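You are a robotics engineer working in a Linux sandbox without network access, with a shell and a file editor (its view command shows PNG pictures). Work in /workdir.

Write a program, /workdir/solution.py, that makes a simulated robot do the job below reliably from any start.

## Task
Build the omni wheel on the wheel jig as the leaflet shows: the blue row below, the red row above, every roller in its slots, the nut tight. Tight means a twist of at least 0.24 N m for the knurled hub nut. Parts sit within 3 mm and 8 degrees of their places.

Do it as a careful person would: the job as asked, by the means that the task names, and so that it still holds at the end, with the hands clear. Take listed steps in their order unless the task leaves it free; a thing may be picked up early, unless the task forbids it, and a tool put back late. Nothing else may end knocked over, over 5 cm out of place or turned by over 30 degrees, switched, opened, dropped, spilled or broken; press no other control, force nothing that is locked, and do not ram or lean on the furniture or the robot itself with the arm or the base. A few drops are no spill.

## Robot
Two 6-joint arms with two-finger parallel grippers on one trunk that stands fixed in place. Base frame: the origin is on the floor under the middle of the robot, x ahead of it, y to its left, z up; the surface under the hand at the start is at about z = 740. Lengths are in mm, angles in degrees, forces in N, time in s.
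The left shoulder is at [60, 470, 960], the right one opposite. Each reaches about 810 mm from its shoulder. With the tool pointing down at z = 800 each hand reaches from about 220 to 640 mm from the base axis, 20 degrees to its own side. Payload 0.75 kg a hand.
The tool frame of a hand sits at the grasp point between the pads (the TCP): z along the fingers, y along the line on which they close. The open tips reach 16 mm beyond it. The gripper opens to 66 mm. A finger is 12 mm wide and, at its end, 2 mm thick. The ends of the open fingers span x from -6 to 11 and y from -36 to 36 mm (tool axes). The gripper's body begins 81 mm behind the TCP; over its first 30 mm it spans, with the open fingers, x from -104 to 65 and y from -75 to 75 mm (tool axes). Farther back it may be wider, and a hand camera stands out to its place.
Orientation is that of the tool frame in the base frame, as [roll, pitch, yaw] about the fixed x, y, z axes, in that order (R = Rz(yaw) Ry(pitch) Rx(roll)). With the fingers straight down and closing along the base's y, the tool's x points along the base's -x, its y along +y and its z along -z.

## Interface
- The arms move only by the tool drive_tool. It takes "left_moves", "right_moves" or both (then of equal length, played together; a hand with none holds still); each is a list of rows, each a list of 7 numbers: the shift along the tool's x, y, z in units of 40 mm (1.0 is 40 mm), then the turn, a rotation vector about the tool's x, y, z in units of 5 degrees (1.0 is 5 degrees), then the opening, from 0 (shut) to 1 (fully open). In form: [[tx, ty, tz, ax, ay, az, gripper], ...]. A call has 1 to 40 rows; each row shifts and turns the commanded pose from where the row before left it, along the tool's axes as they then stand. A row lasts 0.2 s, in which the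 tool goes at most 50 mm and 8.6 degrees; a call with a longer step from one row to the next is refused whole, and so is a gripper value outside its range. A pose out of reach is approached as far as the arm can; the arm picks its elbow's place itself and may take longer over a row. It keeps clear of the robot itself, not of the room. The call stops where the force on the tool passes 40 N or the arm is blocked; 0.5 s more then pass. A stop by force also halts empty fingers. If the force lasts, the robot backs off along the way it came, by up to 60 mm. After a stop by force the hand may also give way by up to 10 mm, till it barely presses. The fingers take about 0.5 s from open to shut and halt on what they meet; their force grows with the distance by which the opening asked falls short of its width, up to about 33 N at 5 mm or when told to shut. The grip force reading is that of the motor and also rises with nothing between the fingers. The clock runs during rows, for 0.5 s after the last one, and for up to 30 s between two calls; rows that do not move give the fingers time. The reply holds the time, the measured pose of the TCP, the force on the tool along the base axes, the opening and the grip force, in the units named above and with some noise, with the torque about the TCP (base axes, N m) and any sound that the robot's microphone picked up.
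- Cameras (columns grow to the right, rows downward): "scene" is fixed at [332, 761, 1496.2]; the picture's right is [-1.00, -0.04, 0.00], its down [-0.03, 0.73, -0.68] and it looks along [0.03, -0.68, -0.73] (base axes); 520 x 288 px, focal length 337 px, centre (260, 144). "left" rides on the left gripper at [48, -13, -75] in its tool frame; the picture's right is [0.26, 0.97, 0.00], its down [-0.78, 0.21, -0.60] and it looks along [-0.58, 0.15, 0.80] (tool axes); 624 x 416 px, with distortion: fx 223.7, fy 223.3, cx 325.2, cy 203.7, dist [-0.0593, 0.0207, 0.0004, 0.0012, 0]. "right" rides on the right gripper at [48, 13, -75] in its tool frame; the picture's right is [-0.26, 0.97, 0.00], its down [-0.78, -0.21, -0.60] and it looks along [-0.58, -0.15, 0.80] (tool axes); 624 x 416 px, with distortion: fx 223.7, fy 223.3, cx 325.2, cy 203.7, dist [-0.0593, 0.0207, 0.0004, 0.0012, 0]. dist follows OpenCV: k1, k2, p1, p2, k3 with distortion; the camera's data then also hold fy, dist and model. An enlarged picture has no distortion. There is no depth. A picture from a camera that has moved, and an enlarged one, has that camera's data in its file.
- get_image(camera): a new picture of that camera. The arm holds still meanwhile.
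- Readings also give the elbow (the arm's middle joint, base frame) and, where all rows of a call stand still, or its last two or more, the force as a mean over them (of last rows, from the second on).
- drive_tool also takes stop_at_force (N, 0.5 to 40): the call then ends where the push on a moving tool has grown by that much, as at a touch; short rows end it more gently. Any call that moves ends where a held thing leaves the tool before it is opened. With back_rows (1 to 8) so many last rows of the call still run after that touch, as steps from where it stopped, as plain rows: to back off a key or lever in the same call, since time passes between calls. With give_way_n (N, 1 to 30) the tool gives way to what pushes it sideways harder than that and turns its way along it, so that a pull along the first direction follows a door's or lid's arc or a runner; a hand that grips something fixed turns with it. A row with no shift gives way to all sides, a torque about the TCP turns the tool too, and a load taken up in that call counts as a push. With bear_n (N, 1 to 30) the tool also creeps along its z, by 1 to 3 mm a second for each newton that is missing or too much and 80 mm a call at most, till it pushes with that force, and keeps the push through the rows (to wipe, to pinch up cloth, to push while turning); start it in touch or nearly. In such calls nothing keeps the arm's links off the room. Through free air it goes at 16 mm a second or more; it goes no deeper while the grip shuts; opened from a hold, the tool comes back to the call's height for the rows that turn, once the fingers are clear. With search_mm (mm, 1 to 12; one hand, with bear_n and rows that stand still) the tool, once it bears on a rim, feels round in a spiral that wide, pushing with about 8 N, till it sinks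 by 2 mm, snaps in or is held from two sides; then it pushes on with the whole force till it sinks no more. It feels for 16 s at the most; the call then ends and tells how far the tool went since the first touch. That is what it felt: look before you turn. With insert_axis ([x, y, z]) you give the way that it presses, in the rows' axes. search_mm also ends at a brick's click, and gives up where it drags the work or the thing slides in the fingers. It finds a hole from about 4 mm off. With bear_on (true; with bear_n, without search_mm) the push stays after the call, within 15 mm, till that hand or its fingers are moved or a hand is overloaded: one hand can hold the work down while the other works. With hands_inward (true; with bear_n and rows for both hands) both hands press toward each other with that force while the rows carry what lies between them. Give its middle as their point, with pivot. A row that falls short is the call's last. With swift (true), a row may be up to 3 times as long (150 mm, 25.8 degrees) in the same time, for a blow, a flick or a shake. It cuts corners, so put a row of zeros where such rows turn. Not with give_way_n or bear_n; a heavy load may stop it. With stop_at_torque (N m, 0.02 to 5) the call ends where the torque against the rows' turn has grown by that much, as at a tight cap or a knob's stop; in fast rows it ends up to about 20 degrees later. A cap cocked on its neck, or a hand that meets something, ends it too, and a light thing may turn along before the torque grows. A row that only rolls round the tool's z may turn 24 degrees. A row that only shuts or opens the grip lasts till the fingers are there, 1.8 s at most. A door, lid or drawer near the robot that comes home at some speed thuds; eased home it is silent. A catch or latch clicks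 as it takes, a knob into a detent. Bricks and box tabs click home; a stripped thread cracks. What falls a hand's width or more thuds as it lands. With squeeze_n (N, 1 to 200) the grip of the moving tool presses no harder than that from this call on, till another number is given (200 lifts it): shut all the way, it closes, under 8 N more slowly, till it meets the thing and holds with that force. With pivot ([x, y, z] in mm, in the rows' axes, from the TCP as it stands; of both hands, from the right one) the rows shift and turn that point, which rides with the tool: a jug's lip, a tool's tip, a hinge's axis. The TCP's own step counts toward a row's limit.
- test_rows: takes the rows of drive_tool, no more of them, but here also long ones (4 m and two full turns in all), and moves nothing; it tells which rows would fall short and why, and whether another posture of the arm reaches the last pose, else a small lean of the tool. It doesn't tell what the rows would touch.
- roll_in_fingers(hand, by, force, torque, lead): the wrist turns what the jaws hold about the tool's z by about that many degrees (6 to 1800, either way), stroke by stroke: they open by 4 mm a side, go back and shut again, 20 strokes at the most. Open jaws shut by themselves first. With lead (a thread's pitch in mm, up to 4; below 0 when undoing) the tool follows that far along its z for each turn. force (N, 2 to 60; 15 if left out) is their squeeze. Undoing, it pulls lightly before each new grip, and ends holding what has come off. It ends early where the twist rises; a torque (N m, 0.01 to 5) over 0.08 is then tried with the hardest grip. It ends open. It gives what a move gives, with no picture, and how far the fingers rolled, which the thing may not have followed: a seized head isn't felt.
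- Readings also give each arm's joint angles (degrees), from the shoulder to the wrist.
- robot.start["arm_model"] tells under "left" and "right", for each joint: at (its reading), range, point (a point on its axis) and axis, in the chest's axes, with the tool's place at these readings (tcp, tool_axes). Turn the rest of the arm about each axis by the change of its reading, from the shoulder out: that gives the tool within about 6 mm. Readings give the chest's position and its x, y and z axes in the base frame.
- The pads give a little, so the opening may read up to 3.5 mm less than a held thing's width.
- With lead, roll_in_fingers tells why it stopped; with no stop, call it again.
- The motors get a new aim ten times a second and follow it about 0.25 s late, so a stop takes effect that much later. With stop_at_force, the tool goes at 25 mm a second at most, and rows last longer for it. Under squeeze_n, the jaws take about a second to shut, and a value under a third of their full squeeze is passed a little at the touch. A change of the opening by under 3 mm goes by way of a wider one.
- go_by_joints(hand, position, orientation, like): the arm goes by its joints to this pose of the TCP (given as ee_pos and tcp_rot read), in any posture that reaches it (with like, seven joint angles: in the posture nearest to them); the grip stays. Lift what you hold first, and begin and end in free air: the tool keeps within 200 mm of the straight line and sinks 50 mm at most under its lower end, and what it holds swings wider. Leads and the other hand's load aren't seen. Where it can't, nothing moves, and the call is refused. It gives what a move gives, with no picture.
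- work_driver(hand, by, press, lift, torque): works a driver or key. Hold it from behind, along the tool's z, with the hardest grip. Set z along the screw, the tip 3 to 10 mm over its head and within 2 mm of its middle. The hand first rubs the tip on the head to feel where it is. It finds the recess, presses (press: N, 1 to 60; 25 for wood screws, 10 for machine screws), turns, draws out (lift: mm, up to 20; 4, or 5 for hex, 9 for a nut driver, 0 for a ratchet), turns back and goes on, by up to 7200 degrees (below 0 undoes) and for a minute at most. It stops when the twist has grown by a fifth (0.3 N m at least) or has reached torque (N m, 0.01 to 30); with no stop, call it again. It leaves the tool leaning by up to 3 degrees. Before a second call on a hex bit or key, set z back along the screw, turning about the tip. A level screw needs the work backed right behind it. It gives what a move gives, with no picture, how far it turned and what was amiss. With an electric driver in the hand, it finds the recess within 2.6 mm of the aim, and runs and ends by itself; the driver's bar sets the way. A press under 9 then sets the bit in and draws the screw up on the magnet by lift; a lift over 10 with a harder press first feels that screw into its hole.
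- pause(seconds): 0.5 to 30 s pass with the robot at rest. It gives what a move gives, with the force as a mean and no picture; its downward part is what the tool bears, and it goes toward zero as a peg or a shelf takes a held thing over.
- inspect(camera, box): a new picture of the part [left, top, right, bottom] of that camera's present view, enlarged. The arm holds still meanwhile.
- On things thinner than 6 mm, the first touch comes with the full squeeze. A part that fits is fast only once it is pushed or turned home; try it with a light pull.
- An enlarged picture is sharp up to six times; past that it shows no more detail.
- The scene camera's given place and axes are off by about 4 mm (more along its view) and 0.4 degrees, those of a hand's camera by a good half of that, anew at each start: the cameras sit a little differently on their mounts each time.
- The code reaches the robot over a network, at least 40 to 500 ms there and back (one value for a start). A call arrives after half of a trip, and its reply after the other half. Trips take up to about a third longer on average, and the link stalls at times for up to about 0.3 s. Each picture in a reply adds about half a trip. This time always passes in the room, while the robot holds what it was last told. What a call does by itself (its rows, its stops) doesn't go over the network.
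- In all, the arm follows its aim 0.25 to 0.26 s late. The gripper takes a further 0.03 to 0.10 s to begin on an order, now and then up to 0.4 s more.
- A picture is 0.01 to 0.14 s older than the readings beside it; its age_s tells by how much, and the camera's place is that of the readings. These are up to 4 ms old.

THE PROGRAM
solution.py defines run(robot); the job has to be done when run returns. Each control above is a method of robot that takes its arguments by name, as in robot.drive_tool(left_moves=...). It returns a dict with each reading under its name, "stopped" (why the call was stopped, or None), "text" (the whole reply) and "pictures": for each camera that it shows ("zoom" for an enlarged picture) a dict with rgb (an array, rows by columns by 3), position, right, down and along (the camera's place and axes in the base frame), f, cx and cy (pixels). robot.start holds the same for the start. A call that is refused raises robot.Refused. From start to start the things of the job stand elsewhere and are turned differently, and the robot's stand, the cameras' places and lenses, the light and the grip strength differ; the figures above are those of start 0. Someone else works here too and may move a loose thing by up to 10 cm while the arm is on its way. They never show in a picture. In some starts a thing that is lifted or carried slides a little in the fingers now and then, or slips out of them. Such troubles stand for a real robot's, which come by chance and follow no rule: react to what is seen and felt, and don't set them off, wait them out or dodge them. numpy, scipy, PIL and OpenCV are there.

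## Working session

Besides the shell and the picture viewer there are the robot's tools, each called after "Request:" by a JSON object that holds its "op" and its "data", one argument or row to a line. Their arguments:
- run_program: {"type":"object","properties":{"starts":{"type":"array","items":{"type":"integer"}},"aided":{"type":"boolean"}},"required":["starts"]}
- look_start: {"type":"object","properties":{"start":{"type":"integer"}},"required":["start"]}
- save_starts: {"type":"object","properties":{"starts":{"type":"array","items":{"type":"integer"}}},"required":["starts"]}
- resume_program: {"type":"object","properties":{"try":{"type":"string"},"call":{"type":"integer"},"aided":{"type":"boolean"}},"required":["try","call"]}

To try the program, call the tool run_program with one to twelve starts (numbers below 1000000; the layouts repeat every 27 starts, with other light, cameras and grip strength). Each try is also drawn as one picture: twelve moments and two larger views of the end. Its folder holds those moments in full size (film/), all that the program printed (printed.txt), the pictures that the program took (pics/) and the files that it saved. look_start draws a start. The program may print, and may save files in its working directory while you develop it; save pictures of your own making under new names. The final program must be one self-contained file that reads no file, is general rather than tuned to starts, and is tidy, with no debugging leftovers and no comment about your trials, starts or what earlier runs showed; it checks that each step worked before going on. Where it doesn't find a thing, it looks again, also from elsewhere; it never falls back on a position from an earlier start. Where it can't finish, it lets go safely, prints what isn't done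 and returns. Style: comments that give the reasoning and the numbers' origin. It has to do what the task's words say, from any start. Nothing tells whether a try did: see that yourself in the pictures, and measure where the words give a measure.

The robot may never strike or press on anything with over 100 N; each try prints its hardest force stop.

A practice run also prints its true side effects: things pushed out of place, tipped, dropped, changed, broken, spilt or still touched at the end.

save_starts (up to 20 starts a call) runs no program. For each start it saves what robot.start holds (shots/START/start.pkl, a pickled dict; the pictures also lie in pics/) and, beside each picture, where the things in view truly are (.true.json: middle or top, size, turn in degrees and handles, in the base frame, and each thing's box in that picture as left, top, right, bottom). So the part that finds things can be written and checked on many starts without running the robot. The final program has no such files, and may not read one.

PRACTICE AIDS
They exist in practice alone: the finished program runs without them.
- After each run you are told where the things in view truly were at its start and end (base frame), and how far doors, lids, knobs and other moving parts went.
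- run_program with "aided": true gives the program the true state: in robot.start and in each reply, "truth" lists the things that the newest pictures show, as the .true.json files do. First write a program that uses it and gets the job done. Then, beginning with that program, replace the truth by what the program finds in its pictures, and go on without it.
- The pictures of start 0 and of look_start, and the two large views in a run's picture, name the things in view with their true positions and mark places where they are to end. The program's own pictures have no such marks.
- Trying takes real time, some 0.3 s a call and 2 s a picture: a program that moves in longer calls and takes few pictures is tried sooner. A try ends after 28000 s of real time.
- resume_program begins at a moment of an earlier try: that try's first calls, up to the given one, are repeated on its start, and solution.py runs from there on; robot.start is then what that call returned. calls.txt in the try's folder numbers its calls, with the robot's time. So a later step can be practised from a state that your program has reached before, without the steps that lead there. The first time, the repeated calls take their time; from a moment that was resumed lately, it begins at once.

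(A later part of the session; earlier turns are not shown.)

```bash
cd /workdir; cat parts/3_arm.py
```

```text
# ---------------------------------------------------------------------- arms
# Link lengths, axes and ranges are those of robot.start["arm_model"]. Its third joint is
# fixed and left out; the left arm counts three of its joints the other way round.
AXES = (2, 1, 1, 2, 1, 2)
CRANK, FOREARM, HAND = 59.55, 300.0, 199.75
LINKS = (shift(), shift(), shift(CRANK, 0, 300), shift(z=FOREARM), shift(), shift(z=HAND))
UPPER_ARM = np.hypot(CRANK, 300)
OPEN = 66.0
ROW = np.array([40, 40, 40, 5, 5, 5])       # the units of drive_tool
TIP = np.array([2.75, 0, 16.5])             # the middle of the fingertips' ends, which are 10.5 mm wide
FINE, TRIMMED = [3, 4, 5, 1], [0, 1, 5, 2]  # fine moves: wrist and shoulder set x, y, yaw and z
# The joints' ranges, narrowed to keep elbow and wrist off their straight postures, where they wander.
LOWEST = np.array([-120, -60, 34, -100, 18, -168])
HIGHEST = np.array([120, 70, 150, 100, 122, 168])


class Trouble(Exception):
    """A step did not work; the caller looks at the table again and starts it anew."""


def tip_step(a, b):
    """How the fingertips move from one tool pose to another: x, y, yaw and z."""
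    return between(a @ shift(*TIP), b @ shift(*TIP))[TRIMMED]


class Arm:
    """One arm with its camera. Poses are true ones, that is, after the calibration."""

    def __init__(self, robot, side):
        self.robot, self.side = robot, side
        self.hand = 1 if side == "left" else -1
        self.shoulder = np.array([60.0, 470.0 * self.hand, 960.0])
        self.signs = np.array([-self.hand, 1, 1, -self.hand, 1, -self.hand])
        # Errors of the joints' zeros (6), the camera's mount (6) and the shoulder's place (6).
        self.errors = np.zeros(18)
        self.opening = OPEN
        self.aim = self.command = self.goal = None

    def begin(self):
        """Park, and learn where the robot takes its camera to sit on the hand."""
        self.start_at(PARKED)
        self.pause(2.5)
        self.know_camera(self.ask("get_image", camera=self.side)["pictures"][self.side])

    def know_camera(self, picture):
        self.mount = inv(self.frames(self.q, False)[-1]) @ camera_pose(picture)
        self.focal, self.middle = picture["f"], np.array([picture["cx"], picture["cy"]])

    def base(self, true):
        return nudge(shift(*self.shoulder), self.errors[12:] * true)

    def frames(self, q, true=True):
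        """The links' poses at the joint readings q: as they are, or as the robot takes them to be."""
        frames = [self.base(true)]
        for link, axis, angle in zip(LINKS, AXES, (q + self.errors[:6] * true).T):
            frames.append(frames[-1] @ link @ turn(axis, angle))
        return frames[1:]

    def joints(self, pose, true=True):
        """The joint readings at a tool pose or an array of them, with the elbow up."""
        pose = inv(self.base(true)) @ pose
        wrist = pose[..., :3, 3] - HAND * pose[..., :3, 2]
        cosine = ((wrist ** 2).sum(-1) - UPPER_ARM ** 2 - FOREARM ** 2) / (2 * UPPER_ARM * FOREARM)
        bend, crank = np.arccos(np.clip(cosine, -1, 1)), np.arctan2(CRANK, 300)
        lift = np.arctan2(FOREARM * np.sin(bend), UPPER_ARM + FOREARM * np.cos(bend))
        shoulder = np.arctan2(norm(wrist[..., :2], axis=-1), wrist[..., 2]) - lift - crank
        m = ry(-np.degrees(shoulder + bend + crank)) @ rz(-heading(wrist)) @ pose
        angles = (np.radians(heading(wrist)), shoulder, bend + crank,
                  np.arctan2(m[..., 1, 2], m[..., 0, 2]), np.arccos(np.clip(m[..., 2, 2], -1, 1)),
                  np.arctan2(m[..., 2, 1], -m[..., 2, 0]))
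        return np.degrees(np.stack(angles, -1)) - self.errors[:6] * true

    def spare(self, pose):
        """Degrees left to the nearest joint limit; below 0 the pose is out of reach."""
        q = self.joints(pose)
        return np.minimum(q - LOWEST, HIGHEST - q).min(-1)

    def camera(self, q):
        return self.frames(q)[-1] @ nudge(self.mount, self.errors[6:12])

    def jacobian(self, q, true=True, point=(0, 0, 0)):
        frames = self.frames(q, true)
        axes = np.array([frame[:3, axis] for frame, axis in zip(frames, AXES)])
        levers = apply(frames[-1], point) - np.array(frames)[:, :3, 3]
        return np.r_[np.radians(np.cross(axes, levers)).T, axes.T]

    @property
    def pose(self):
        return self.frames(self.q)[-1]

    @property
    def push(self):
        """With how many newtons the hand presses down: the shoulder gives a degree to 2.4 N m."""
        return (self.aim - self.q - self.lag(self.q, 1))[1] * 2400 / norm(self.pose[:2, 3] - self.shoulder[:2])

    @property
    def twist(self):
        """The clockwise torque on what is held (N m), from the last joint, which has hardly any friction."""
        return self.reply[self.side + "_ft_torque"] @ self.frames(self.q, False)[-1][:3, 2] / self.pose[2, 2]

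    def ask(self, control, **arguments):
        try:
            return getattr(self.robot, control)(**arguments)
        except self.robot.Refused as refusal:
            raise Trouble(str(refusal)) from refusal

    def pause(self, seconds=0.5):
        self.read(self.ask("pause", seconds=seconds))

    def read(self, reply):
        """Take in a reply. Its angles are rounded to 0.1 degrees (1 mm); the tool's place refines them."""
        self.reply = reply
        self.width = reply[self.side + "_gripper_width"]
        q = np.delete(reply[self.side + "_joint angles"], 2) * self.signs
        miss = reply[self.side + "_ee_pos"] - self.frames(q, False)[-1][:3, 3]
        lever = self.jacobian(q, False)[:3]
        self.q = q + lever.T @ np.linalg.solve(lever @ lever.T + 3 * np.eye(3), miss)

    def start_at(self, q):
        """Go to joint angles by an absolute move, after which the commanded pose is known."""
        command = self.frames(q, False)[-1]
        angles = Rotation.from_matrix(command[:3, :3]).as_euler("xyz", degrees=True)
        self.read(self.ask("go_by_joints", hand=self.side, position=command[:3, 3].tolist(),
                           orientation=angles.tolist(), like=np.insert(q * self.signs, 2, 0).tolist()))
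        self.aim, self.command = q, command
        self.heed()

    def drive(self, aims, **options):
        """Command a run of joint angles, one a row."""
        for first in range(0, len(aims), 40):
            rows, command = [], self.command
            for aim in aims[first:first + 40]:
                step = (between(np.eye(4), inv(command) @ self.frames(aim, False)[-1]) / ROW).round(3)
                command = command @ nudge(np.eye(4), step * ROW)
                rows.append(step.tolist() + [self.opening / OPEN])
            self.read(self.ask("drive_tool", **{self.side + "_moves": rows}, **options))
            self.aim, self.command = aim, command
            self.heed()

    def heed(self):
        """After a stop, or a row that fell short, the robot commands the pose that it has measured."""
        if self.reply["stopped"] or "out of reach" in self.reply["text"]:
            self.aim, self.goal = self.q + self.lag(self.q, 1), self.pose
            self.command = self.frames(self.aim, False)[-1]
            raise Trouble(self.reply["stopped"] or f"the {self.side} arm fell short")

    def lag(self, q, way):
        """How far the aim must lie from q for the joints to stop there, coming that way (+1 or -1)."""
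        reach = norm(self.frames(q)[4][:2, 3] - self.shoulder[:2]) / 550
        sag, friction = np.array([[0, -1.3 * reach, -0.3, 0, -0.1, 0], [0.08, 0.7 * reach, 0.25, 0.1, 0.15, 0.2]])
        return sag + way * friction

    def follow(self, path, speed=1.0):
        """Move through joint postures, leading each joint by its sag and friction."""
        aims, last = [self.aim], self.q
        for q in path:
            way = np.clip((q - last) / 0.3, -1, 1)
            aim = q + self.lag(q, way)
            # At speed 1 a row keeps well under the limits of 50 mm and 8.6 degrees.
            change = np.array([self.jacobian(end, False) @ (aim - aims[-1]) for end in (aims[-1], aim)])
            rows = int(max((norm(change.reshape(2, 2, 3), axis=2) / [36, 6.5]).max(), np.abs(aim - aims[-1]).max() / 8) / speed) + 1
            aims += list(np.linspace(aims[-1], aim, rows + 1)[1:])
            last = q
        self.goal = self.frames(last)[-1]
        self.drive(aims[1:] + aims[-1:])

    def fine_step(self, q, wanted, joints=FINE):
        """The turns of these joints that move the fingertips by (x, y, yaw, z)."""
        step, count = np.zeros(6), len(joints)
        step[joints] = np.linalg.solve(self.jacobian(q, point=TIP)[np.ix_(TRIMMED[:count], joints)], wanted[:count])
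        return step

    def above(self, goal, height):
        """The posture with the fingertips this high over a goal, and with base and elbow as at the goal."""
        q = self.joints(goal)
        for _ in range(4):
            q = q + self.fine_step(q, tip_step(self.frames(q)[-1], shift(z=height) @ goal))
        return q

    def creep(self, goal, across=0.8, upward=0.8):
        """A short, slow step to a new goal that also makes up these shares of the miss at the last one.

        Shoulder and elbow stick for a centimetre when they turn back. So the elbow rests,
        the shoulder only ever sinks, and the wrist, with the least friction, does the rest.
        """
        wanted = tip_step(self.goal, goal) + tip_step(self.pose, self.goal).clip(-8, 8) * [across, across, across, upward]
        step = self.fine_step(self.q, wanted)
        if step[1] < 0:
            step = self.fine_step(self.q, wanted, FINE[:3])
        if np.abs(self.aim + step - self.q).max() > 12:
            raise Trouble(f"the {self.side} hand does not follow")
        rows = int(max(norm(wanted) / 3, np.abs(step).sum() / 3)) + 1
        self.goal = goal
        self.drive(list(np.linspace(self.aim, self.aim + step, rows + 1)[1:]))

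    def settle(self, across, upward=np.inf):
        """Trim till the fingertips are within so many mm of the goal across, and of its height from above."""
        for _ in range(10):
            miss = tip_step(self.goal, self.pose)
            sink = miss[3] > upward and self.push < 4
            if norm(miss[:2]) < across and abs(miss[2]) < 1.5 * across and not sink:
                break
            self.creep(self.goal, upward=0.8 * sink)

    def rise(self, height):
        """Lift the fingertips straight up from where they are; the wrist keeps its trim."""
        aim = self.aim.copy()
        aim[1] = (self.q + self.lag(self.q, -1))[1]
        path = [self.above(self.pose, rise) for rise in np.linspace(0, height, int(height / 6) + 2)]
        self.goal = self.frames(path[-1])[-1]
        self.drive([aim + q - self.q for q in path])

    def grip(self, opening, squeeze=200):
        """Work the fingers where the hand stands."""
        self.opening = min(opening, OPEN)
        self.drive([self.aim], squeeze_n=squeeze)

    def look(self, point, radius):
        """An enlarged picture of the ball of this radius round a point."""
        local = apply(inv(self.camera(self.q)), point)
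        size = np.array([312, 208])
        half = size * np.clip(self.focal * radius * norm(local) / local[2] ** 2 / size[1], 0.2, 1)
        slant = local[:2] / local[2]
        middle = np.clip(self.middle + self.focal * slant * (1 - 0.04 * min(slant @ slant, 1)), half, 2 * size - half)
        return self.view(np.r_[middle - half, middle + half].round().tolist())

    def view(self, part):
        view = View(self, self.ask("inspect", camera=self.side, box=part)["pictures"]["zoom"])
        self.q = view.q
        return view


def camera_pose(picture):
    pose = shift(*picture["position"])
    axes = np.array([picture["right"], picture["down"], picture["along"]]).T
    pose[:3, :3] = Rotation.from_matrix(axes).as_matrix()
    return pose


def gaze(arm, point, distance, lean, sway, roll):
    """The tool pose that shows a point in the upper part of the picture, clear of the fingers."""
    pose = rz(heading(point - arm.shoulder)) @ rx(sway) @ ry(180 - lean) @ rz(roll)
    return shift(*point) @ pose @ shift(*-apply(arm.mount @ rx(25), [0, 0, distance]))


PARKED = np.array([0.0, -20, 110, 0, 90, 0])
# Points of the left half of the table (x, y), each with a distance, lean, sway and roll of the hand
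# to look from. They vary widely so that every joint's error shows.
SURVEY = [(340, 470, 330, 0, 0, 70), (480, 480, 260, -10, 25, -20), (600, 440, 330, 15, 0, -90),
          (580, 300, 290, 12, -25, 0), (470, 330, 360, 0, 15, 100), (340, 310, 270, -20, -20, 20),
          (340, 160, 330, -5, 25, -70), (470, 180, 280, 20, 0, -140), (600, 150, 330, 25, -20, -50),
          (590, 0, 330, 25, 15, 20), (470, 20, 280, 25, -15, 120), (340, 0, 330, 10, 10, 50)]


def survey_poses(arm, scatter):
    """The tool poses to look at the arm's half of the table from; with scatter they are new ones each time."""
    side = 1 if arm.side == "left" else -0.8      # the work place reaches farther to the left
    looks = SURVEY + scatter * DICE.uniform(-1, 1, np.shape(SURVEY)) * [40, 60, 30, 8, 8, 25]
    poses = [gaze(arm, np.array([x, y * side, TABLE]), distance, lean, sway * arm.hand, roll * arm.hand)
             for x, y, distance, lean, sway, roll in looks]
    return [pose for pose in poses if not scatter or arm.spare(pose) > 0]
```

```bash
cd /workdir; cat parts/4_vision.py
```

```text
# -------------------------------------------------------------------- seeing

def sample(image, pixels, outside=0):
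    """The image between its pixels."""
    flat = np.ascontiguousarray(pixels, np.float32).reshape(-1, 2)
    padded = np.resize(flat, (len(flat) // 1000 + 1, 1000, 2))     # remap takes no longer sides than 32767
    values = cv2.remap(image, padded, None, cv2.INTER_LINEAR, borderValue=(outside,) * 4)
    return values.reshape(padded.size // 2, -1)[:len(flat)].reshape(pixels.shape[:-1] + image.shape[2:])


class View:
    """An enlarged (so undistorted) picture of a hand camera, with the posture that it was taken in."""

    def __init__(self, arm, picture):
        self.arm, self.rgb, self.f = arm, picture["rgb"], picture["f"]
        self.centre = np.array([picture["cx"], picture["cy"]]) - 0.5
        self.q = arm.joints(camera_pose(picture) @ inv(arm.mount), False)
        self.update()
        # The pixels that the hand's own fingers leave free.
        self.free = np.zeros(self.rgb.shape[:2], np.uint8)
        self.free[3:-3, 3:-3] = 1
        self.fields = {}
        for side, first in itertools.product((-1, 1), (0, 1)):
            corners = self.pixels(apply(self.tool, finger(side, arm.width, FINGER[first:first + 2])))
            outline = cv2.convexHull(corners.round().astype(np.int32))
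            cv2.fillConvexPoly(self.free, outline, 0)
            cv2.polylines(self.free, [outline], True, 0, int(self.f / 40) + 2)

    def update(self):
        self.tool, self.pose = self.arm.frames(self.q)[-1], self.arm.camera(self.q)
        self.eye = self.pose[:3, 3]

    def pixels(self, points):
        local = (points - self.eye) @ self.pose[:3, :3]
        return local[..., :2] / np.maximum(local[..., 2:], 1) * self.f + self.centre

    def edges_at(self, points, level):
        """The edges' directions as vectors of twice their angle, in the picture halved `level` times.

        Clear edges reach length 1.
        """
        if level not in self.fields:
            tones = np.sqrt(self.rgb.astype(np.float32))
            for _ in range(level):
                tones = cv2.pyrDown(tones)
            dx, dy = [cv2.Sobel(cv2.GaussianBlur(tones, (0, 0), 0.6), -1, *order, scale=0.25) for order in ((1, 0), (0, 1))]
            xx, yy, xy = [cv2.transform(product, np.ones((1, 3))) for product in (dx * dx, dy * dy, dx * dy)]
            self.fields[level] = (np.dstack([xx - yy, 2 * xy]) / (xx + yy + 0.5)[..., None] * 127 + 128.5).astype(np.uint8)
        return (sample(self.fields[level], self.pixels(points) / 2 ** level, 128) - np.float32(128)) / 127

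    def from_above(self, grid):
        """The picture as if seen from straight above on a level grid, and where it shows that grid."""
        pixels = self.pixels(grid)
        steep = norm(grid[..., :2] - self.eye[:2], axis=-1) < 1.5 * (self.eye[2] - grid[..., 2])
        return sample(self.rgb, pixels), (sample(self.free, pixels) > 0) & steep


BENCH = (240, 760, -520, 660)


def level_grid(area, z, step):
    x, y = np.meshgrid(np.arange(area[0], area[1], step), np.arange(area[2], area[3], step))
    return np.dstack([x, y, np.full(x.shape, z)]).astype(np.float32)


ERROR_SIZE = np.array([2, 2, 2, 3, 3, 3, 2, 2, 2, 0.25, 0.25, 0.25, 0.5, 0.5, 0.5, 0.4, 0.4, 0.01])


def calibrate_roughly(arms, views):
    """Fit the arms' errors so that the features of the table fall together in all views."""
    grid, sift, found = level_grid(BENCH, TABLE + 10, 1.25), cv2.SIFT_create(500, contrastThreshold=0.02), []
    for view in [view for view in views if view.f < 300]:
        image, shown = view.from_above(grid)
        spots, marks = sift.detectAndCompute(image[..., 1].copy(), cv2.erode(shown.astype(np.uint8), np.ones((13, 13))))
        if len(spots) > 2:
            places = sample(grid, np.array([spot.pt for spot in spots]))
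            found.append((views.index(view), places, marks, np.array([spot.angle for spot in spots])))
    pairs, rays = [], []
    for (i, here, marks, angles), (j, there, others, turns) in itertools.combinations(found, 2):
        apart = np.sqrt(np.maximum((marks ** 2).sum(1)[:, None] + (others ** 2).sum(1) - 2 * marks @ others.T, 0))
        apart[norm(here[:, None] - there, axis=2) > 90] = 400
        apart[np.cos(np.radians(angles[:, None] - turns)) < 0.9] = 400
        for a, (b, second) in enumerate(np.argsort(apart, axis=1)[:, :2]):
            if apart[a, b] < min(230, 0.7 * apart[a, second]):
                pairs.append((i, j))
                rays.append((apply(inv(views[i].pose), here[a]), apply(inv(views[j].pose), there[b])))
    pairs, rays = np.array(pairs), np.array(rays)

    def misses(errors):
        for arm, own in zip(arms, errors.reshape(2, -1)):
            arm.errors = own * ERROR_SIZE
        for view in views:
            view.update()
        poses = np.array([view.pose for view in views])[pairs]
        slopes = np.einsum("nkij,nkj->nki", poses[..., :3, :3], rays)
        slopes /= slopes[..., 2:]
        places = poses[..., :3, 3] + slopes * (TABLE + 10 - poses[..., 2:3, 3])
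        miss, parallax = places[:, 0] - places[:, 1], slopes[:, 0] - slopes[:, 1]
        # A feature may lie some 10 mm above or below the grid, which shifts it along the parallax.
        along = (miss * unit(parallax)).sum(1) / np.hypot(1, 10 * norm(parallax, axis=1))
        return np.c_[along, np.cross(miss, unit(parallax))[:, 2]]

    errors = np.zeros(2 * len(ERROR_SIZE))
    for scale in (20, 10, 6, 4, 3, 2, 1.5, 1.2, 1, 1):
        miss = misses(errors)
        slope = np.array([(misses(errors + 0.01 * one) - miss).ravel() / 0.01 for one in np.eye(len(errors))])
        weight = np.repeat(1 / (scale ** 2 + (miss ** 2).sum(1)), 2) / 3
        errors -= np.linalg.solve(slope * weight @ slope.T + np.eye(len(errors)), slope * weight @ miss.ravel() + errors)
    miss = norm(misses(errors), axis=1)
    return len(miss), np.median(miss)


class Thing:
    """A part or a fixture, with its pose as last seen."""

    def __init__(self, name, pose):
        self.name, self.shape, self.pose = name, SHAPES[name], pose
        self.mounted, self.score = False, 0
        self.expect(20, 3, 10)

    def expect(self, across, upward, tilt, pose=None):
        """Tell the next fit how far the thing may be from this pose: in mm, mm and degrees."""
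        self.expected = self.pose = self.pose if pose is None else pose
        axis = self.pose[:3, 0 if self.name == "roller" else 2]
        self.firmness = np.diag(np.array([across, across, upward, tilt, tilt, 10.0]) ** -2)
        if self.name in ("roller", "washer", "nut"):
            self.firmness[3:, 3:] += 10 * np.outer(axis, axis)      # no picture shows a round part's spin

    @property
    def middle(self):
        return apply(self.pose, self.shape.middle)

    def gap(self, points):
        return self.shape.gap(apply(inv(self.pose), points))


def visible_edges(thing, view, others, count):
    """The thing's edge points and normals (base frame) that neither the fingers nor other things hide."""
    points, normals = thing.shape.outline(apply(inv(thing.pose), view.eye), count)
    points, normals = apply(thing.pose, points), normals @ thing.pose[:3, :3].T
    shown = sample(view.free, view.pixels(points)) > 0
    sight = unit(thing.middle - view.eye)
    for other in others:
        if other is not thing and norm(np.cross(other.middle - view.eye, sight)) < other.shape.radius + thing.shape.radius:
            for inset in (0, 2):      # an edge that barely peeps out would be confused with that of the other thing
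                local = apply(inv(other.pose), np.r_[[view.eye], points - inset * normals])
                shown &= other.shape.hit(local[0], local[1:] - local[0]) > 0.985
    return points[shown], normals[shown]


def measure(thing, view, others, reach):
    """Find the picture's edges within `reach` mm of the thing's.

    Gives the thing's points (its own frame) and, for each, the plane through the lens and the
    edge that was found (camera frame), with the size of a pixel there.
    """
    points, normals = visible_edges(thing, view, others, 240)
    pixel = norm(thing.middle - view.eye) / view.f
    if len(points) < 12:
        return None
    step = max(pixel / 2, reach / 12)
    offsets = np.arange(-int(reach / step) - 5, int(reach / step) + 6) * step
    along = unit(np.cross(normals, points - view.eye))
    lines = points[:, None] + offsets[:, None] * normals[:, None]
    tones = sum(sample(view.rgb, view.pixels(lines + k * step * along[:, None])).astype(np.float32) for k in (-2, 0, 2))
    tones = np.sqrt(cv2.blur(tones, (3, 1)))
    strength = norm(tones[:, 2:] - tones[:, :-2], axis=2)
    left, middle, right = strength[:, :-2], strength[:, 1:-1], strength[:, 2:]
    worth = np.sqrt(middle) * (middle > np.maximum(left, right)) * np.exp(-(offsets[2:-2] / offsets[-1]) ** 2)
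    best = np.arange(len(points)), worth.argmax(1)
    left, middle, right = left[best], middle[best], right[best]
    offset = offsets[2:-2][best[1]] + step * (right - left) / np.maximum(4 * middle - 2 * left - 2 * right, 1e-6)
    planes = unit(np.cross(points + offset[:, None] * normals - view.eye, along))
    found = (worth[best] > 0) & (middle > 0.5)
    return apply(inv(thing.pose), points[found]), planes[found] @ view.pose[:3, :3], pixel


def camera_slopes(view):
    """How the camera of a view moves with each of its arm's errors."""
    arm, errors, steps = view.arm, view.arm.errors, []
    for one in np.eye(len(errors)):
        arm.errors = errors + 0.01 * one
        steps.append(between(view.pose, arm.camera(view.q)) / 0.01)
    arm.errors = errors
    return np.array(steps).T


def adjust(sights, others, reaches, arms=()):
    """Fit things' poses, and the errors of `arms`, to the edges in the pictures.

    sights lists (thing, view) pairs. Each round looks for edges within the next of `reaches`.
    """
    if not sights:
        return
    things, views = [list(dict.fromkeys(column)) for column in zip(*sights)]
    size = 6 * len(things) + 18 * len(arms)
    columns = dict(zip(things, np.arange(6 * len(things)).reshape(-1, 6)))
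    columns.update(zip(arms, np.arange(6 * len(things), size).reshape(-1, 18)))
    for reach in reaches:
        edges = [(thing, view, measure(thing, view, others, reach)) for thing, view in sights]
        slopes = {view: camera_slopes(view) for view in views if view.arm in arms}
        for _ in range(3):
            matrix = block_diag(*[thing.firmness for thing in things], *[np.diag(ERROR_SIZE ** -2)] * len(arms))
            pull = matrix @ np.concatenate([between(thing.expected, thing.pose) for thing in things]
                                           + [arm.errors for arm in arms])
            for thing, view, found in edges:
                if found is None or len(found[0]) < 12:
                    continue
                points, planes = apply(thing.pose, found[0]), found[1] @ view.pose[:3, :3].T
                miss = ((points - view.eye) * planes).sum(1)
                slope, used = np.c_[planes, np.radians(np.cross(points - thing.pose[:3, 3], planes))], columns[thing]
                if view in slopes:
                    lens = -np.c_[planes, np.radians(np.cross(points - view.eye, planes))]
                    slope, used = np.c_[slope, lens @ slopes[view]], np.r_[used, columns[view.arm]]
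                # Stray edges lose their weight; neighbouring points err alike, so twelve count as one.
                scale = max(np.hypot(0.2, 0.4 * found[2]), 1.3 * np.median(np.abs(miss)))
                weight = (1 + (miss / scale) ** 2 / 2) ** -2 / scale ** 2 / 12
                matrix[np.ix_(used, used)] += slope.T * weight @ slope
                pull[used] += slope.T @ (weight * miss)
            step = -np.linalg.solve(matrix, pull)
            for thing in things:
                thing.pose = nudge(thing.pose, step[columns[thing]])
            for arm in arms:
                arm.errors = arm.errors + step[columns[arm]]
            for view in slopes:
                view.update()


def agreement(thing, views, others, grain=1.0, shifts=np.zeros((1, 3))):
    """The share of the thing's outline that lies on like-turned edges in the views, for each of its shifts.

    The worst of its four sides counts for half: the end of a black bar has three sides of a roller.
    So has an empty pocket, and therefore a roller must also be black inside its outline.
    """
    total, count = np.zeros((len(shifts), 4)), np.zeros(4)
    for view in views:
        points, normals = visible_edges(thing, view, others, int(40 + 1.5 * thing.shape.radius))
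        if len(points):
            along = unit(np.cross(normals, points - view.eye))
            dx, dy = unit(view.pixels(points + along) - view.pixels(points)).T
            level = round(np.log2(max(grain * view.f / norm(thing.middle - view.eye), 1)))
            field = view.edges_at(points + shifts[:, None], level)
            sides = np.round(heading(apply(inv(thing.pose), points)) / 90)[:, None] % 4 == np.arange(4)
            total += (field[..., 0] * (dy * dy - dx * dx) - field[..., 1] * (2 * dx * dy)) @ sides
            count += sides.sum(0)
            if thing.name == "roller":
                inner = sample(view.rgb, view.pixels(thing.middle + 8 * unit(points - thing.middle) + shifts[:, None]))
                total -= ((inner.max(2) > 115) | (np.ptp(inner, axis=2) > 5 + 0.22 * inner.max(2))) @ (1.0 * sides)
    mean = total.sum(1, keepdims=True) / (count.sum() + 10)
    return (mean + (total + 10 * mean) / (count + 10)).min(1) / 2


def best_views(views, point, count):
    """The views that show a point largest and from highest above."""
    showing = [view for view in views if sample(view.free, view.pixels(point + box((-9, 9), (-9, 9), (0,)))).all()]
    return sorted(showing, key=lambda view: norm(point - view.eye) ** 3 / view.f / (view.eye[2] - point[2]) ** 2)[:count]


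def seek(thing, views, others, span, rises, turns, grain=1.6):
    """Try the thing in each of these turns at all places within `span` mm; keep the best and give its agreement."""
    steps = np.linspace(-span, span, 2 * int(span / grain) + 1)
    shifts, origin, trials = box(steps, steps, rises), thing.pose, []
    for spin in turns:
        thing.pose = nudge(origin, np.r_[0.0, 0, 0, spin])
        scores = agreement(thing, views, others, grain, shifts)
        trials.append((scores.max(), shift(*shifts[scores.argmax()]) @ thing.pose))
    score, thing.pose = max(trials, key=lambda trial: trial[0])
    return score


def ground(things, place):
    """The height of the table, or of the fixture on it, at a place."""
    heights = [TABLE]
    for thing in things:
        if thing.name in FIXTURES:
            above = apply(inv(thing.pose), [*place[:2], TABLE + 100])
            heights.append(TABLE + 100 - thing.shape.hit(above, -UP[None])[0])
    return max(heights)


def footprint(shape, pose, grid):
    """The cells of a level grid that a shape covers, seen from above."""
    mask, step = np.zeros(grid.shape[:2], np.float32), grid[0, 1, 0] - grid[0, 0, 0]
    for solid in shape.solids:
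        corners = (apply(pose, solid) - grid[0, 0])[:, :2] / step
        cv2.fillConvexPoly(mask, cv2.convexHull(corners.round().astype(np.int32)), 1)
    return mask


class Overview:
    """The table from above: the median of several views, so that glints and tall things fade."""

    def __init__(self, views, bare=True):
        self.grid = level_grid(BENCH, TABLE + 11, 2.0)
        images, shown = map(np.array, zip(*[view.from_above(self.grid) for view in views]))
        images[~shown] = 255
        images.sort(0)
        self.rgb = np.take_along_axis(images, (np.maximum(shown.sum(0) - 1, 0) // 2)[None, ..., None], 0)[0]
        self.shown = shown.any(0)
        # Colours count relative to that of the bare table, whatever the light.
        self.rgb[~self.shown] = wood = np.median(self.rgb[self.shown & bare], 0)
        tones = np.log((self.rgb + 8.0) / (wood + 8))
        self.red, self.blue, self.light = tones[..., 0] - tones[..., 1], tones[..., 2] - tones[..., 0], tones.max(2)
        # Small things stand out from what is round them, be that the table or the tray.
        self.contrast = np.log((self.rgb + 8.0) / (cv2.medianBlur(self.rgb, 45) + 8.0))

    def cue(self, name):
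        """From 0 to 1, how much each cell looks like a thing of this name."""
        if name == "roller":
            cue = -self.contrast[..., 0]
        elif name == "jig":
            cue = -2 * self.light
        elif name == "tray":
            cue = np.minimum(self.blue - 0.2, self.light + 0.4) * 4 * (self.blue < 1.1)
        elif name == "board":
            cue = self.cue("tray") + 0.6 * (self.cue("blue") + self.cue("red"))
        elif name in ("hub", "washer", "nut"):
            cue = 2 * np.abs(self.contrast[..., 0]) + 4 * np.abs(self.contrast[..., 0] - self.contrast[..., 2])
        else:
            cue = 2 * self.blue - 1.6 if "blue" in name else 2 * self.red - 0.4
        return np.clip(cue, 0, 1).astype(np.float32)

    def likely_poses(self, name, turns, count):
        """Where the cue is high inside the thing's footprint and low round it."""
        shape, cue, matches, poses = SHAPES[name], self.cue(name), [], []
        half = 2 * int(shape.radius / 2) + 12
        for angle in turns:
            inner = footprint(shape, rz(angle), level_grid((-half, half + 1) * 2, 0, 2))
            outer = cv2.dilate(inner, cv2.getStructuringElement(cv2.MORPH_ELLIPSE, (11, 11))) - inner
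            matches.append(cv2.filter2D(cue, -1, inner / inner.sum() - 0.7 * outer / outer.sum()))
        match, best = np.max(matches, 0), np.argmax(matches, 0)
        match[:, :int(shape.radius / 2)] = 0      # the dark floor shows before the table's edge
        while match.max() > 0.1 and len(poses) < count:
            row, column = np.unravel_index(match.argmax(), match.shape)
            poses.append(shift(*self.grid[row, column, :2], TABLE) @ rz(turns[best[row, column]]))
            cv2.circle(match, (int(column), int(row)), int(shape.radius / 2) if shape.radius > 45 else 9, 0, -1)
        return poses


# For each kind: how many likely places to try, its symmetry and the step of the turns (degrees).
SEARCH = {"jig": (6, 90, 3), "tray": (3, 180, 3), "board": (4, 90, 3), "hub": (50, 60, 10), "disc": (4, 60, 5),
          "cover": (4, 60, 5), "washer": (50, 1, 1), "nut": (50, 1, 1), "roller": (40, 180, 15)}


def lies_flat(thing, others):
    """Whether the thing is on the bare table, too far from anything to lean on it."""
    foot = np.array([[*thing.pose[:2, 3], TABLE + 3]])
    return thing.name in FIXTURES or thing.name != "washer" and all(
        other.gap(foot)[0] > min(thing.shape.radius, 50) for other in others if other.name in FIXTURES)


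def table_guesses(name, overview, others):
    """Poses on the table that are worth a try, each with the heights that the thing may lie above it."""
    tries, symmetry, step = SEARCH[name.split()[-1]]
    taken = [(other.middle, other.shape.radius * 0.45) for other in others
             if (name in FIXTURES) >= (other.name in ("tray", "board", "stand"))]
    if name in ("hub", "washer", "nut"):    # The board's posts have much the same rings.
        taken += [(post, 20) for other in others if other.name == "board" for post in apply(other.pose, POSTS)]
    for pose in overview.likely_poses(name, np.arange(0, symmetry, step), tries):
        if all(norm(place[:2] - pose[:2, 3]) > radius for place, radius in taken):
            rises = {0} if name in FIXTURES else {0, min(round(ground(others, pose[:3, 3]) - TABLE), 13)}
            rises |= {14} if name == "washer" else {4, 8, 13} if " " in name else set()
            yield shift(z=11 * (name == "roller")) @ pose, sorted(rises)


def wheel_guesses(name, others):
    """The same for the black jig and for what has been built on it, where the overview shows nothing."""
    bases = [other for other in others if other.name == "jig" or other.mounted and other.name != "roller"]
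    if not bases or name in FIXTURES:
        return
    jig, top = [pick(bases, key=lambda other: other.pose[2, 3]) for pick in (min, max)]
    if name == "roller":
        for place in box(*[np.arange(-48, 49, 12)] * 2, [0]):
            if norm(place) > 30:
                yield jig.pose @ shift(*place), (21,)
            if 20 < norm(place) < 50 and " " in top.name:
                yield top.pose @ shift(*place + 17 * UP), np.arange(-10, 9, 2.5)
    elif (name == "hub") == (top is jig):
        yield top.pose, np.arange(4, TABLE + 104 - top.pose[2, 3], 2)


def find(name, guesses, views, others, count):
    """The things of this name that the views show near the guesses, apart from the known ones; the best first."""
    _, symmetry, step = SEARCH[name.split()[-1]]
    spins, span = box([0], [0], range(0, symmetry, step)), 20 if name in FIXTURES else 10 if " " in name else 7
    trials, found, wheel = [], [], [other for other in others if other.mounted and name == "roller"]
    for pose, rises in guesses:
        thing = Thing(name, pose)
        best = best_views(views, thing.middle + np.mean(rises) * UP, 8 if name in FIXTURES else 5)
        if len(best) > 1:
            thing.score = seek(thing, best, wheel, span, rises, spins, 2.2 if thing.shape.radius > 45 else 1.4)
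            if all(norm(thing.middle - other.middle) > 15 for other in others if other.name == name):
                trials.append(thing)
    for thing in distinct(trials, 9)[:2 * count + 8]:
        best = best_views(views, thing.middle, 10)
        if lies_flat(thing, others):
            thing.expect(20, 2, 1)
        else:
            for tilt in (18, 7) if thing.middle[2] > TABLE + 40 else (7,):
                seek(thing, best[:5], others, 2, (-4, -2, 0, 2, 4), box((-tilt, 0, tilt), (-tilt, 0, tilt), [0]))
            thing.expect(20, 4, 8)
        adjust([(thing, view) for view in best], others, (3, 2, 1.5))
        thing.score = agreement(thing, best, others)[0]
        found.append(thing)
    return distinct(thing for thing in found if name != "roller" or 7.5 < clearance(thing, others) < 15)


def clearance(thing, others):
    """How far the thing's middle is from what may bear it; for a real roller that is its radius."""
    lower = [other for other in others if other.pose[2, 3] < thing.middle[2]]
    return min([thing.middle[2] - TABLE] + [other.gap([thing.middle])[0] for other in lower])


def distinct(things, apart=19):
    """The things by falling score, without those that lie where a better one does."""
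    kept = []
    for thing in sorted(things, key=lambda thing: -thing.score):
        if thing.score > 0.05 and all(norm(thing.middle - other.middle) > apart for other in kept):
            kept.append(thing)
    return kept


def calibrate_finely(arms, views, things):
    """Fit the arms' errors to the edges of things of known size; the table's height is given."""
    for thing in things:
        if lies_flat(thing, things):
            level = shift(*thing.pose[:2, 3], TABLE + 11 * (thing.name == "roller")) @ rz(heading(thing.pose[:, 0]))
            found = thing.pose
            thing.expect(20, 0.3, 3 if thing.name == "roller" else 0.2, level)
            thing.pose = found
    sights = [(thing, view) for thing in things for view in best_views(views, thing.middle, 20 if thing.shape.radius > 30 else 8)]
    adjust(sights, things, (3, 2, 1.5), arms)
```

```bash
cd /workdir; cat parts/5_plan.py
```

```text
# ------------------------------------------------------------------ planning

def round_kernel(radius):
    return cv2.getStructuringElement(cv2.MORPH_ELLIPSE, (2 * int(radius) + 1,) * 2)


def surroundings(overview, things):
    """The heights of what is on the table besides the job's things (1 mm cells), and where the table is bare."""
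    yellow = cv2.morphologyEx((overview.blue < -0.25).astype(np.uint8), cv2.MORPH_OPEN, round_kernel(6))   # less the tape
    known = cv2.dilate(sum(footprint(thing.shape, thing.pose, overview.grid) for thing in things), round_kernel(6))
    other = ((overview.blue > 0.25) | (np.abs(overview.red) > 0.2) | (overview.light < -0.8) | yellow) & (known == 0)
    count, labels, boxes, _ = cv2.connectedComponentsWithStats(cv2.morphologyEx(other, cv2.MORPH_OPEN, round_kernel(1)))
    heights, bare = np.zeros(labels.shape, np.float32), overview.shown.copy()
    for label in range(1, count):
        left, _, width, _, area = boxes[label]
        if area > 60:
            bare &= labels != label
            if left + width >= labels.shape[1] - 2:     # a leaflet, which leans back from its foot
                heights += 30 * (labels == label) + 5 * np.maximum.accumulate(labels == label, 1).cumsum(1)
            elif left > 2:                              # anything but the floor before the table's edge
                heights += 45 * (labels == label)
    return [image.repeat(2, 0).repeat(2, 1) for image in (TABLE + heights, bare)]


class Relief:
    """The heights of everything on the table, to keep the hand clear of it."""

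    def __init__(self, heights, things):
        self.maps = {0: heights.copy()}
        solids = [apply(thing.pose, solid) for thing in things for solid in thing.shape.solids]
        for solid in sorted(solids, key=lambda solid: solid[:, 2].max()):
            cv2.fillConvexPoly(self.maps[0], cv2.convexHull((solid[:, :2] - BENCH[::2]).round().astype(np.int32)), solid[:, 2].max())

    def depth(self, points, margin=0):
        """How far the deepest of the points lies in the relief, once that is widened by the margin."""
        if margin not in self.maps:
            self.maps[margin] = cv2.dilate(self.maps[0], round_kernel(margin))
        rows, columns = self.maps[0].shape
        cells = np.clip((points[..., :2] - BENCH[::2]).round().astype(int), 0, (columns - 1, rows - 1))
        return (self.maps[margin][cells[..., 1], cells[..., 0]] - points[..., 2]).max(-1)


def finger_points(width):
    levels = (16.5, 14, 11, 7, 2, -4, -11, -20, -30, -42, -56)
    sections = np.array([np.interp(levels, FINGER[::-1, 0], column) for column in FINGER[::-1].T]).T
    points = np.concatenate([box(np.linspace(x0, x1, 4), (y0 + width / 2, y1 + width / 2), [z]) for z, x0, x1, y0, y1 in sections])
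    return np.r_[points, points * [1, -1, 1]]


# The gripper's body, its two cameras and its motor (tool frame).
BLOCKS = (((-25, 40), (-80, 80), (-98, -72)), ((44, 68), (-25, 25), (-92, -70)),
          ((-118, -40), (-25, 25), (-140, -92)), ((-40, 20), (-40, 40), (-200,)))
BODY = np.concatenate([box(*[np.linspace(a, b, int((b - a) / 20) + 2) for a, b in (xs, ys)], zs) for xs, ys, zs in BLOCKS])
BODY_CORNERS = np.concatenate([box(*block) for block in BLOCKS])


def near_trunk(arm, q):
    """Whether the robot would refuse these postures: test_rows puts its own base at x < 180, z < 860."""
    body = apply(arm.frames(q, False)[-1], BODY_CORNERS)
    return ((body[..., 0] < 185) & (body[..., 2] < 875)).any(-1)


# For each upright part: the width that is gripped and the height of the fingertips over its foot.
# The washer's second height serves where it lies on the table instead of its stand.
HOLDS = {"hub": (22, 42), "disc": (54, 2.5), "cover": (38, 7.5), "washer": (36, -2.5, 1.5), "nut": (33.4, 4)}


def pinch(height, lean):
    """A tool pose that closes along y, leans about y and reaches down to a height."""
    corner = 5.25 * np.clip(lean / 45, -1, 1)      # the more lean, the nearer to the tips' lower corner
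    rise = (5.25 - abs(corner)) * abs(np.sin(np.radians(lean)))
    return shift(z=height + rise) @ ry(180 - lean) @ shift(*-TIP - [corner, 0, 0])


def grasps(name):
    """The ways to hold a part: (tool pose in its frame, width, cost)."""
    kind = name.split()[-1]
    if kind == "roller":
        # By the pins' ends the fingers stay out of the disc's pocket; the barrel allows other leans.
        return ([(rz(90) @ rx(skew) @ ry(180) @ shift(*(3 + 0.3 * abs(skew)) * UP - TIP), 34.6, 0.04 * skew ** 2)
                 for skew in (-6, 0, 6)] + [(pinch(-4, lean), 22.2, 6) for lean in range(-55, 56, 5)])
    width, *heights = HOLDS[kind]
    return [(rz(spin) @ pinch(height, lean), width, 10 * rank) for rank, height in enumerate(heights)
            for lean in range(-54, 55, 3) for spin in ((70, 90, 110) if kind == "cover" else (90,))]


# Shallow and askew grips, to fetch a roller from a tight corner or from the end of the arm's reach.
TIGHT_GRASPS = [(rz(spin) @ pinch(height, lean), width, 3 * (height + 3) + abs(spin) / 4)
                for spin, width in ((0, 22.2), (-20, 24), (20, 24), (-40, 29), (40, 29), (-65, 33), (65, 33))
                for lean in range(-54, 55, 6) for height in (-3, -0.5)]
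FAR = 1000.0      # the cost of a pose that the hand cannot take


def symmetries(name):
    if name == "roller":
        return np.concatenate([rz(flip) @ rx(np.arange(-60, 61, 5)) for flip in (0, 180)])
    return rz(np.arange(0, 360, 10 if name in ("washer", "nut") else 60))


def levelled(thing):
    """The thing's pose; a roller's is spun about its pins till z points up."""
    if thing.name != "roller":
        return thing.pose
    return thing.pose @ rx(np.degrees(np.arctan2(-thing.pose[2, 1], thing.pose[2, 2])))


def strain(arm, tools, fingers, relief):
    """The cost of tool poses: of leaning, of joints near their limits and of coming near to things."""
    spare = np.minimum(arm.spare(tools), arm.spare(shift(z=60) @ tools))
    lean = np.degrees(np.arccos(np.clip(-tools[:, 2, 2], -1, 1)))
    cost = np.where(spare > 0, (lean / 25) ** 2 + (np.maximum(20 - spare, 0) / 9) ** 2 + 4 * np.maximum(1.5 - spare, 0), FAR)
    fit = cost < FAR
    if fit.any():
        tips, body = apply(tools[fit], fingers), apply(tools[fit], BODY)
        cost[fit] += FAR * (np.maximum(relief.depth(tips), relief.depth(body, 3) + 6) > 0)
        cost[fit] += FAR * near_trunk(arm, arm.joints(tools[fit]))
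        cost[fit] += 2 * np.clip(relief.depth(tips, 3) + 1.5, 0, 4) + 0.2 * np.clip(relief.depth(body, 12) + 20, 0, 20)
    return cost


class Options:
    """For each way that an arm may hold a part at a pose: the least cost, and the tool pose that has it.

    The fingers open `gap` wider than the part. A roller that `drops` into its slots is let go
    as low as the fingers can come, and may be tilted a little.
    """

    def __init__(self, arm, name, ways, pose, relief, gap, drops=False):
        self.arm, self.ways, self.pose, self.gap, self.tools = arm, ways, pose, gap, []
        self.costs = np.zeros(len(ways))
        poses = np.concatenate([pose @ ry(tilt) @ symmetries(name) for tilt in (range(-15, 16, 5) if drops else (0,))])
        for way, (grasp, width, cost) in enumerate(ways):
            tools, fingers = poses @ grasp, finger_points(min(width + gap, OPEN))
            if drops:
                rise = np.maximum(relief.depth(apply(tools, fingers), 1) + 1.5, 0)
                tools[:, 2, 3] += rise
                cost = cost + (rise / 6) ** 2 + FAR * (rise > 19) + (poses[:, 2, 0] / 0.1) ** 2 + (poses[:, 2, 0] / 0.15) ** 4
            cost = cost + strain(arm, tools, fingers, relief)
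            self.costs[way] = cost.min()
            self.tools.append(tools[cost.argmin()])


class Move:
    """The best way for one arm to take a part and put it down, from its options at both ends."""

    def __init__(self, picks, places, extra=0):
        way = np.argmin(picks.costs + places.costs)
        self.arm, self.target, self.cost = picks.arm, places.pose, picks.costs[way] + places.costs[way] + extra
        self.width, self.gap, self.pick, self.place = picks.ways[way][1], picks.gap, picks.tools[way], places.tools[way]


WIDE_GAP, NARROW_GAP = 11, 5


def rests(arms, part, relief, bare):
    """Poses on the bare table where the part could be put down and taken up anew."""
    free = (bare & (relief.maps[0] <= TABLE)).astype(np.uint8)
    room = cv2.distanceTransform(np.pad(free, 1), cv2.DIST_L2, 3)[1:-1:5, 1:-1:5] - (48 if " " in part.name else 18)
    grid, poses = level_grid(BENCH, TABLE + 11 * (part.name == "roller"), 5), []
    # Beyond some 560 mm from its shoulder a hand has to lean.
    efforts = [(np.maximum(np.abs(norm(grid[..., :2] - arm.shoulder[:2], axis=2) - 480) - 80, 0) / 70) ** 2 for arm in arms]
    for effort, count in ((efforts[0] + efforts[1], 3), (efforts[0], 1), (efforts[1], 1)):
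        cost = effort + (np.maximum(60 - room, 0) / 18) ** 2 + FAR * (room < 12) + np.abs(grid[..., 1]) / 300
        cost += (np.maximum(340 - grid[..., 0], 0) / 20) ** 2       # away from the trunk and the table's edge
        for _ in range(count):
            row, column = np.unravel_index(cost.argmin(), cost.shape)
            if cost[row, column] < FAR:
                poses += list(shift(*grid[row, column]) @ rz(np.arange(0, SEARCH[part.name.split()[-1]][1], 20)))
            cv2.circle(cost, (int(column), int(row)), 10, FAR, -1)
    return poses


def plan(arms, part, seat, relief, bare, future, failures):
    """The next move that brings the part to its seat: straight there, or to a rest on the table first.

    Without a seat the part just goes to a rest. Rests keep clear of the `future` relief.
    After repeated failures chance has a say, so that another grasp gets its turn.
    """
    def options(pose, gap, ways=grasps(part.name), room=relief, drops=False):
        return [Options(arm, part.name, ways, pose, room, gap, drops) for arm in arms]

    def least(ends):
        return min(end.costs.min() for end in ends)

    def chance(count):
        return 30 * (failures > 1) * (DICE.random(count) < 0.7)

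    picks, places, moves = options(levelled(part), WIDE_GAP), None, []
    for end in picks:
        end.costs += chance(len(end.costs))
    if seat is not None:
        places = options(seat, NARROW_GAP, drops=part.name == "roller")
        moves = list(map(Move, picks, places))
    # A second grasp is worth its risk only where the direct way costs much more than its two ends need.
    tight = part.name == "roller" and least(picks) > 22
    if seat is None or tight or min(move.cost for move in moves) > least(picks) + least(places) + 8:
        if tight:
            costs = np.min([end.costs for end in options(levelled(part), NARROW_GAP + 2, TIGHT_GRASPS)], 0)
            ways = [TIGHT_GRASPS[way] for way in np.argsort(costs + chance(len(costs)))[:6]]
            picks = options(levelled(part), NARROW_GAP + 2, ways)
        for rest in rests(arms, part, future, bare):
            there = options(rest, WIDE_GAP, room=future)
            onward = min(move.cost for move in map(Move, there, places or there))
            ends = options(rest, NARROW_GAP, picks[0].ways) if tight else there
            moves += [Move(pick, end, 6 + min(onward, FAR / 2)) for pick, end in zip(picks, ends)]
    return min(moves, key=lambda move: move.cost)


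def route(arm, goal, relief, load, lowest):
    """Joint postures from here to the goal, raised by the shoulder as far as hand and load need to pass."""
    path = np.linspace(arm.q, goal, int((np.abs(goal - arm.q) / [1.5, 2, 2, 4, 4, 8]).max()) + 2)
    points, lifts = np.r_[finger_points(arm.width)[::3], BODY, load], np.arange(0, 30, 1.5)
    need = np.zeros(len(path))
    for lift in lifts:
        raised = path - [0, lift, 0, 0, 0, 0]
        places = apply(arm.frames(raised)[-1], points)
        need[(relief.depth(places, 16) > -14) | (places[..., 2].min(1) < lowest) | near_trunk(arm, raised)] = lift + 1.5
    need = np.minimum(np.maximum.accumulate(need), np.maximum.accumulate(need[::-1])[::-1])
    path[:, 1] -= np.max([need, np.r_[need[1:], 0], np.r_[0, need[:-1]]], 0)
    return [*path, goal]


def viewpoints(arm, point, distance, count, relief):
    """Tool poses with a free sight of a point, from steeply above and from sides as different as the arm can reach."""
    choices = box(range(-30, 51, 10), range(-30, 31, 15), (-90, 0, 90))
    tools = np.array([gaze(arm, point, distance * farther, *angles) for farther in (1, 1.4) for angles in choices])
    sights = (tools @ arm.mount)[:, :3, 3] - point
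    cost = 0.1 * strain(arm, shift(z=-20) @ tools, finger_points(OPEN), relief) + FAR * (arm.spare(tools) < 3)
    cost += 3 * norm(sights, axis=1) / distance
    sights = unit(sights)
    cost += 4 * (relief.depth(point + sights[:, None] * np.arange(25, 90, 8)[:, None], 8) > 0)
    chosen = [np.argmin(cost + 10 * (1 - sights[:, 2]))]
    cost += 30 * np.maximum(0.82 - sights[:, 2], 0)
    while len(chosen) < count:
        cost[chosen] += 10
        chosen.append(np.argmin(cost - 4 * norm(sights[:, None] - sights[chosen], axis=2).min(1)))
    return [tools[i] for i in chosen if cost[i] < FAR / 15]


def best_stroke(arm, nut, relief):
    """The longest easy turn about the nut's axis: its cost, the first tool pose in the nut's frame, its angle.

    Where the jig is too far for an upright hand, the leaning hand swings round the nut like a spanner.
    """
    strokes = []
    for lean in range(-54, 55, 3):
        ways = rz(np.arange(360, -241, -5)) @ pinch(HOLDS["nut"][1], lean)
        cost = strain(arm, nut @ ways, finger_points(HOLDS["nut"][0] + WIDE_GAP), relief)
        cost[1:] += FAR * (np.abs(np.diff(arm.joints(nut @ ways), axis=0)).max(1) > 30)
        for angle in range(45, 241, 15):
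            worst = np.lib.stride_tricks.sliding_window_view(cost, angle // 5 + 1).max(1)
            strokes.append((worst.min() + 1000 / angle, ways[worst.argmin()], angle))
    return min(strokes, key=lambda stroke: stroke[0])
```

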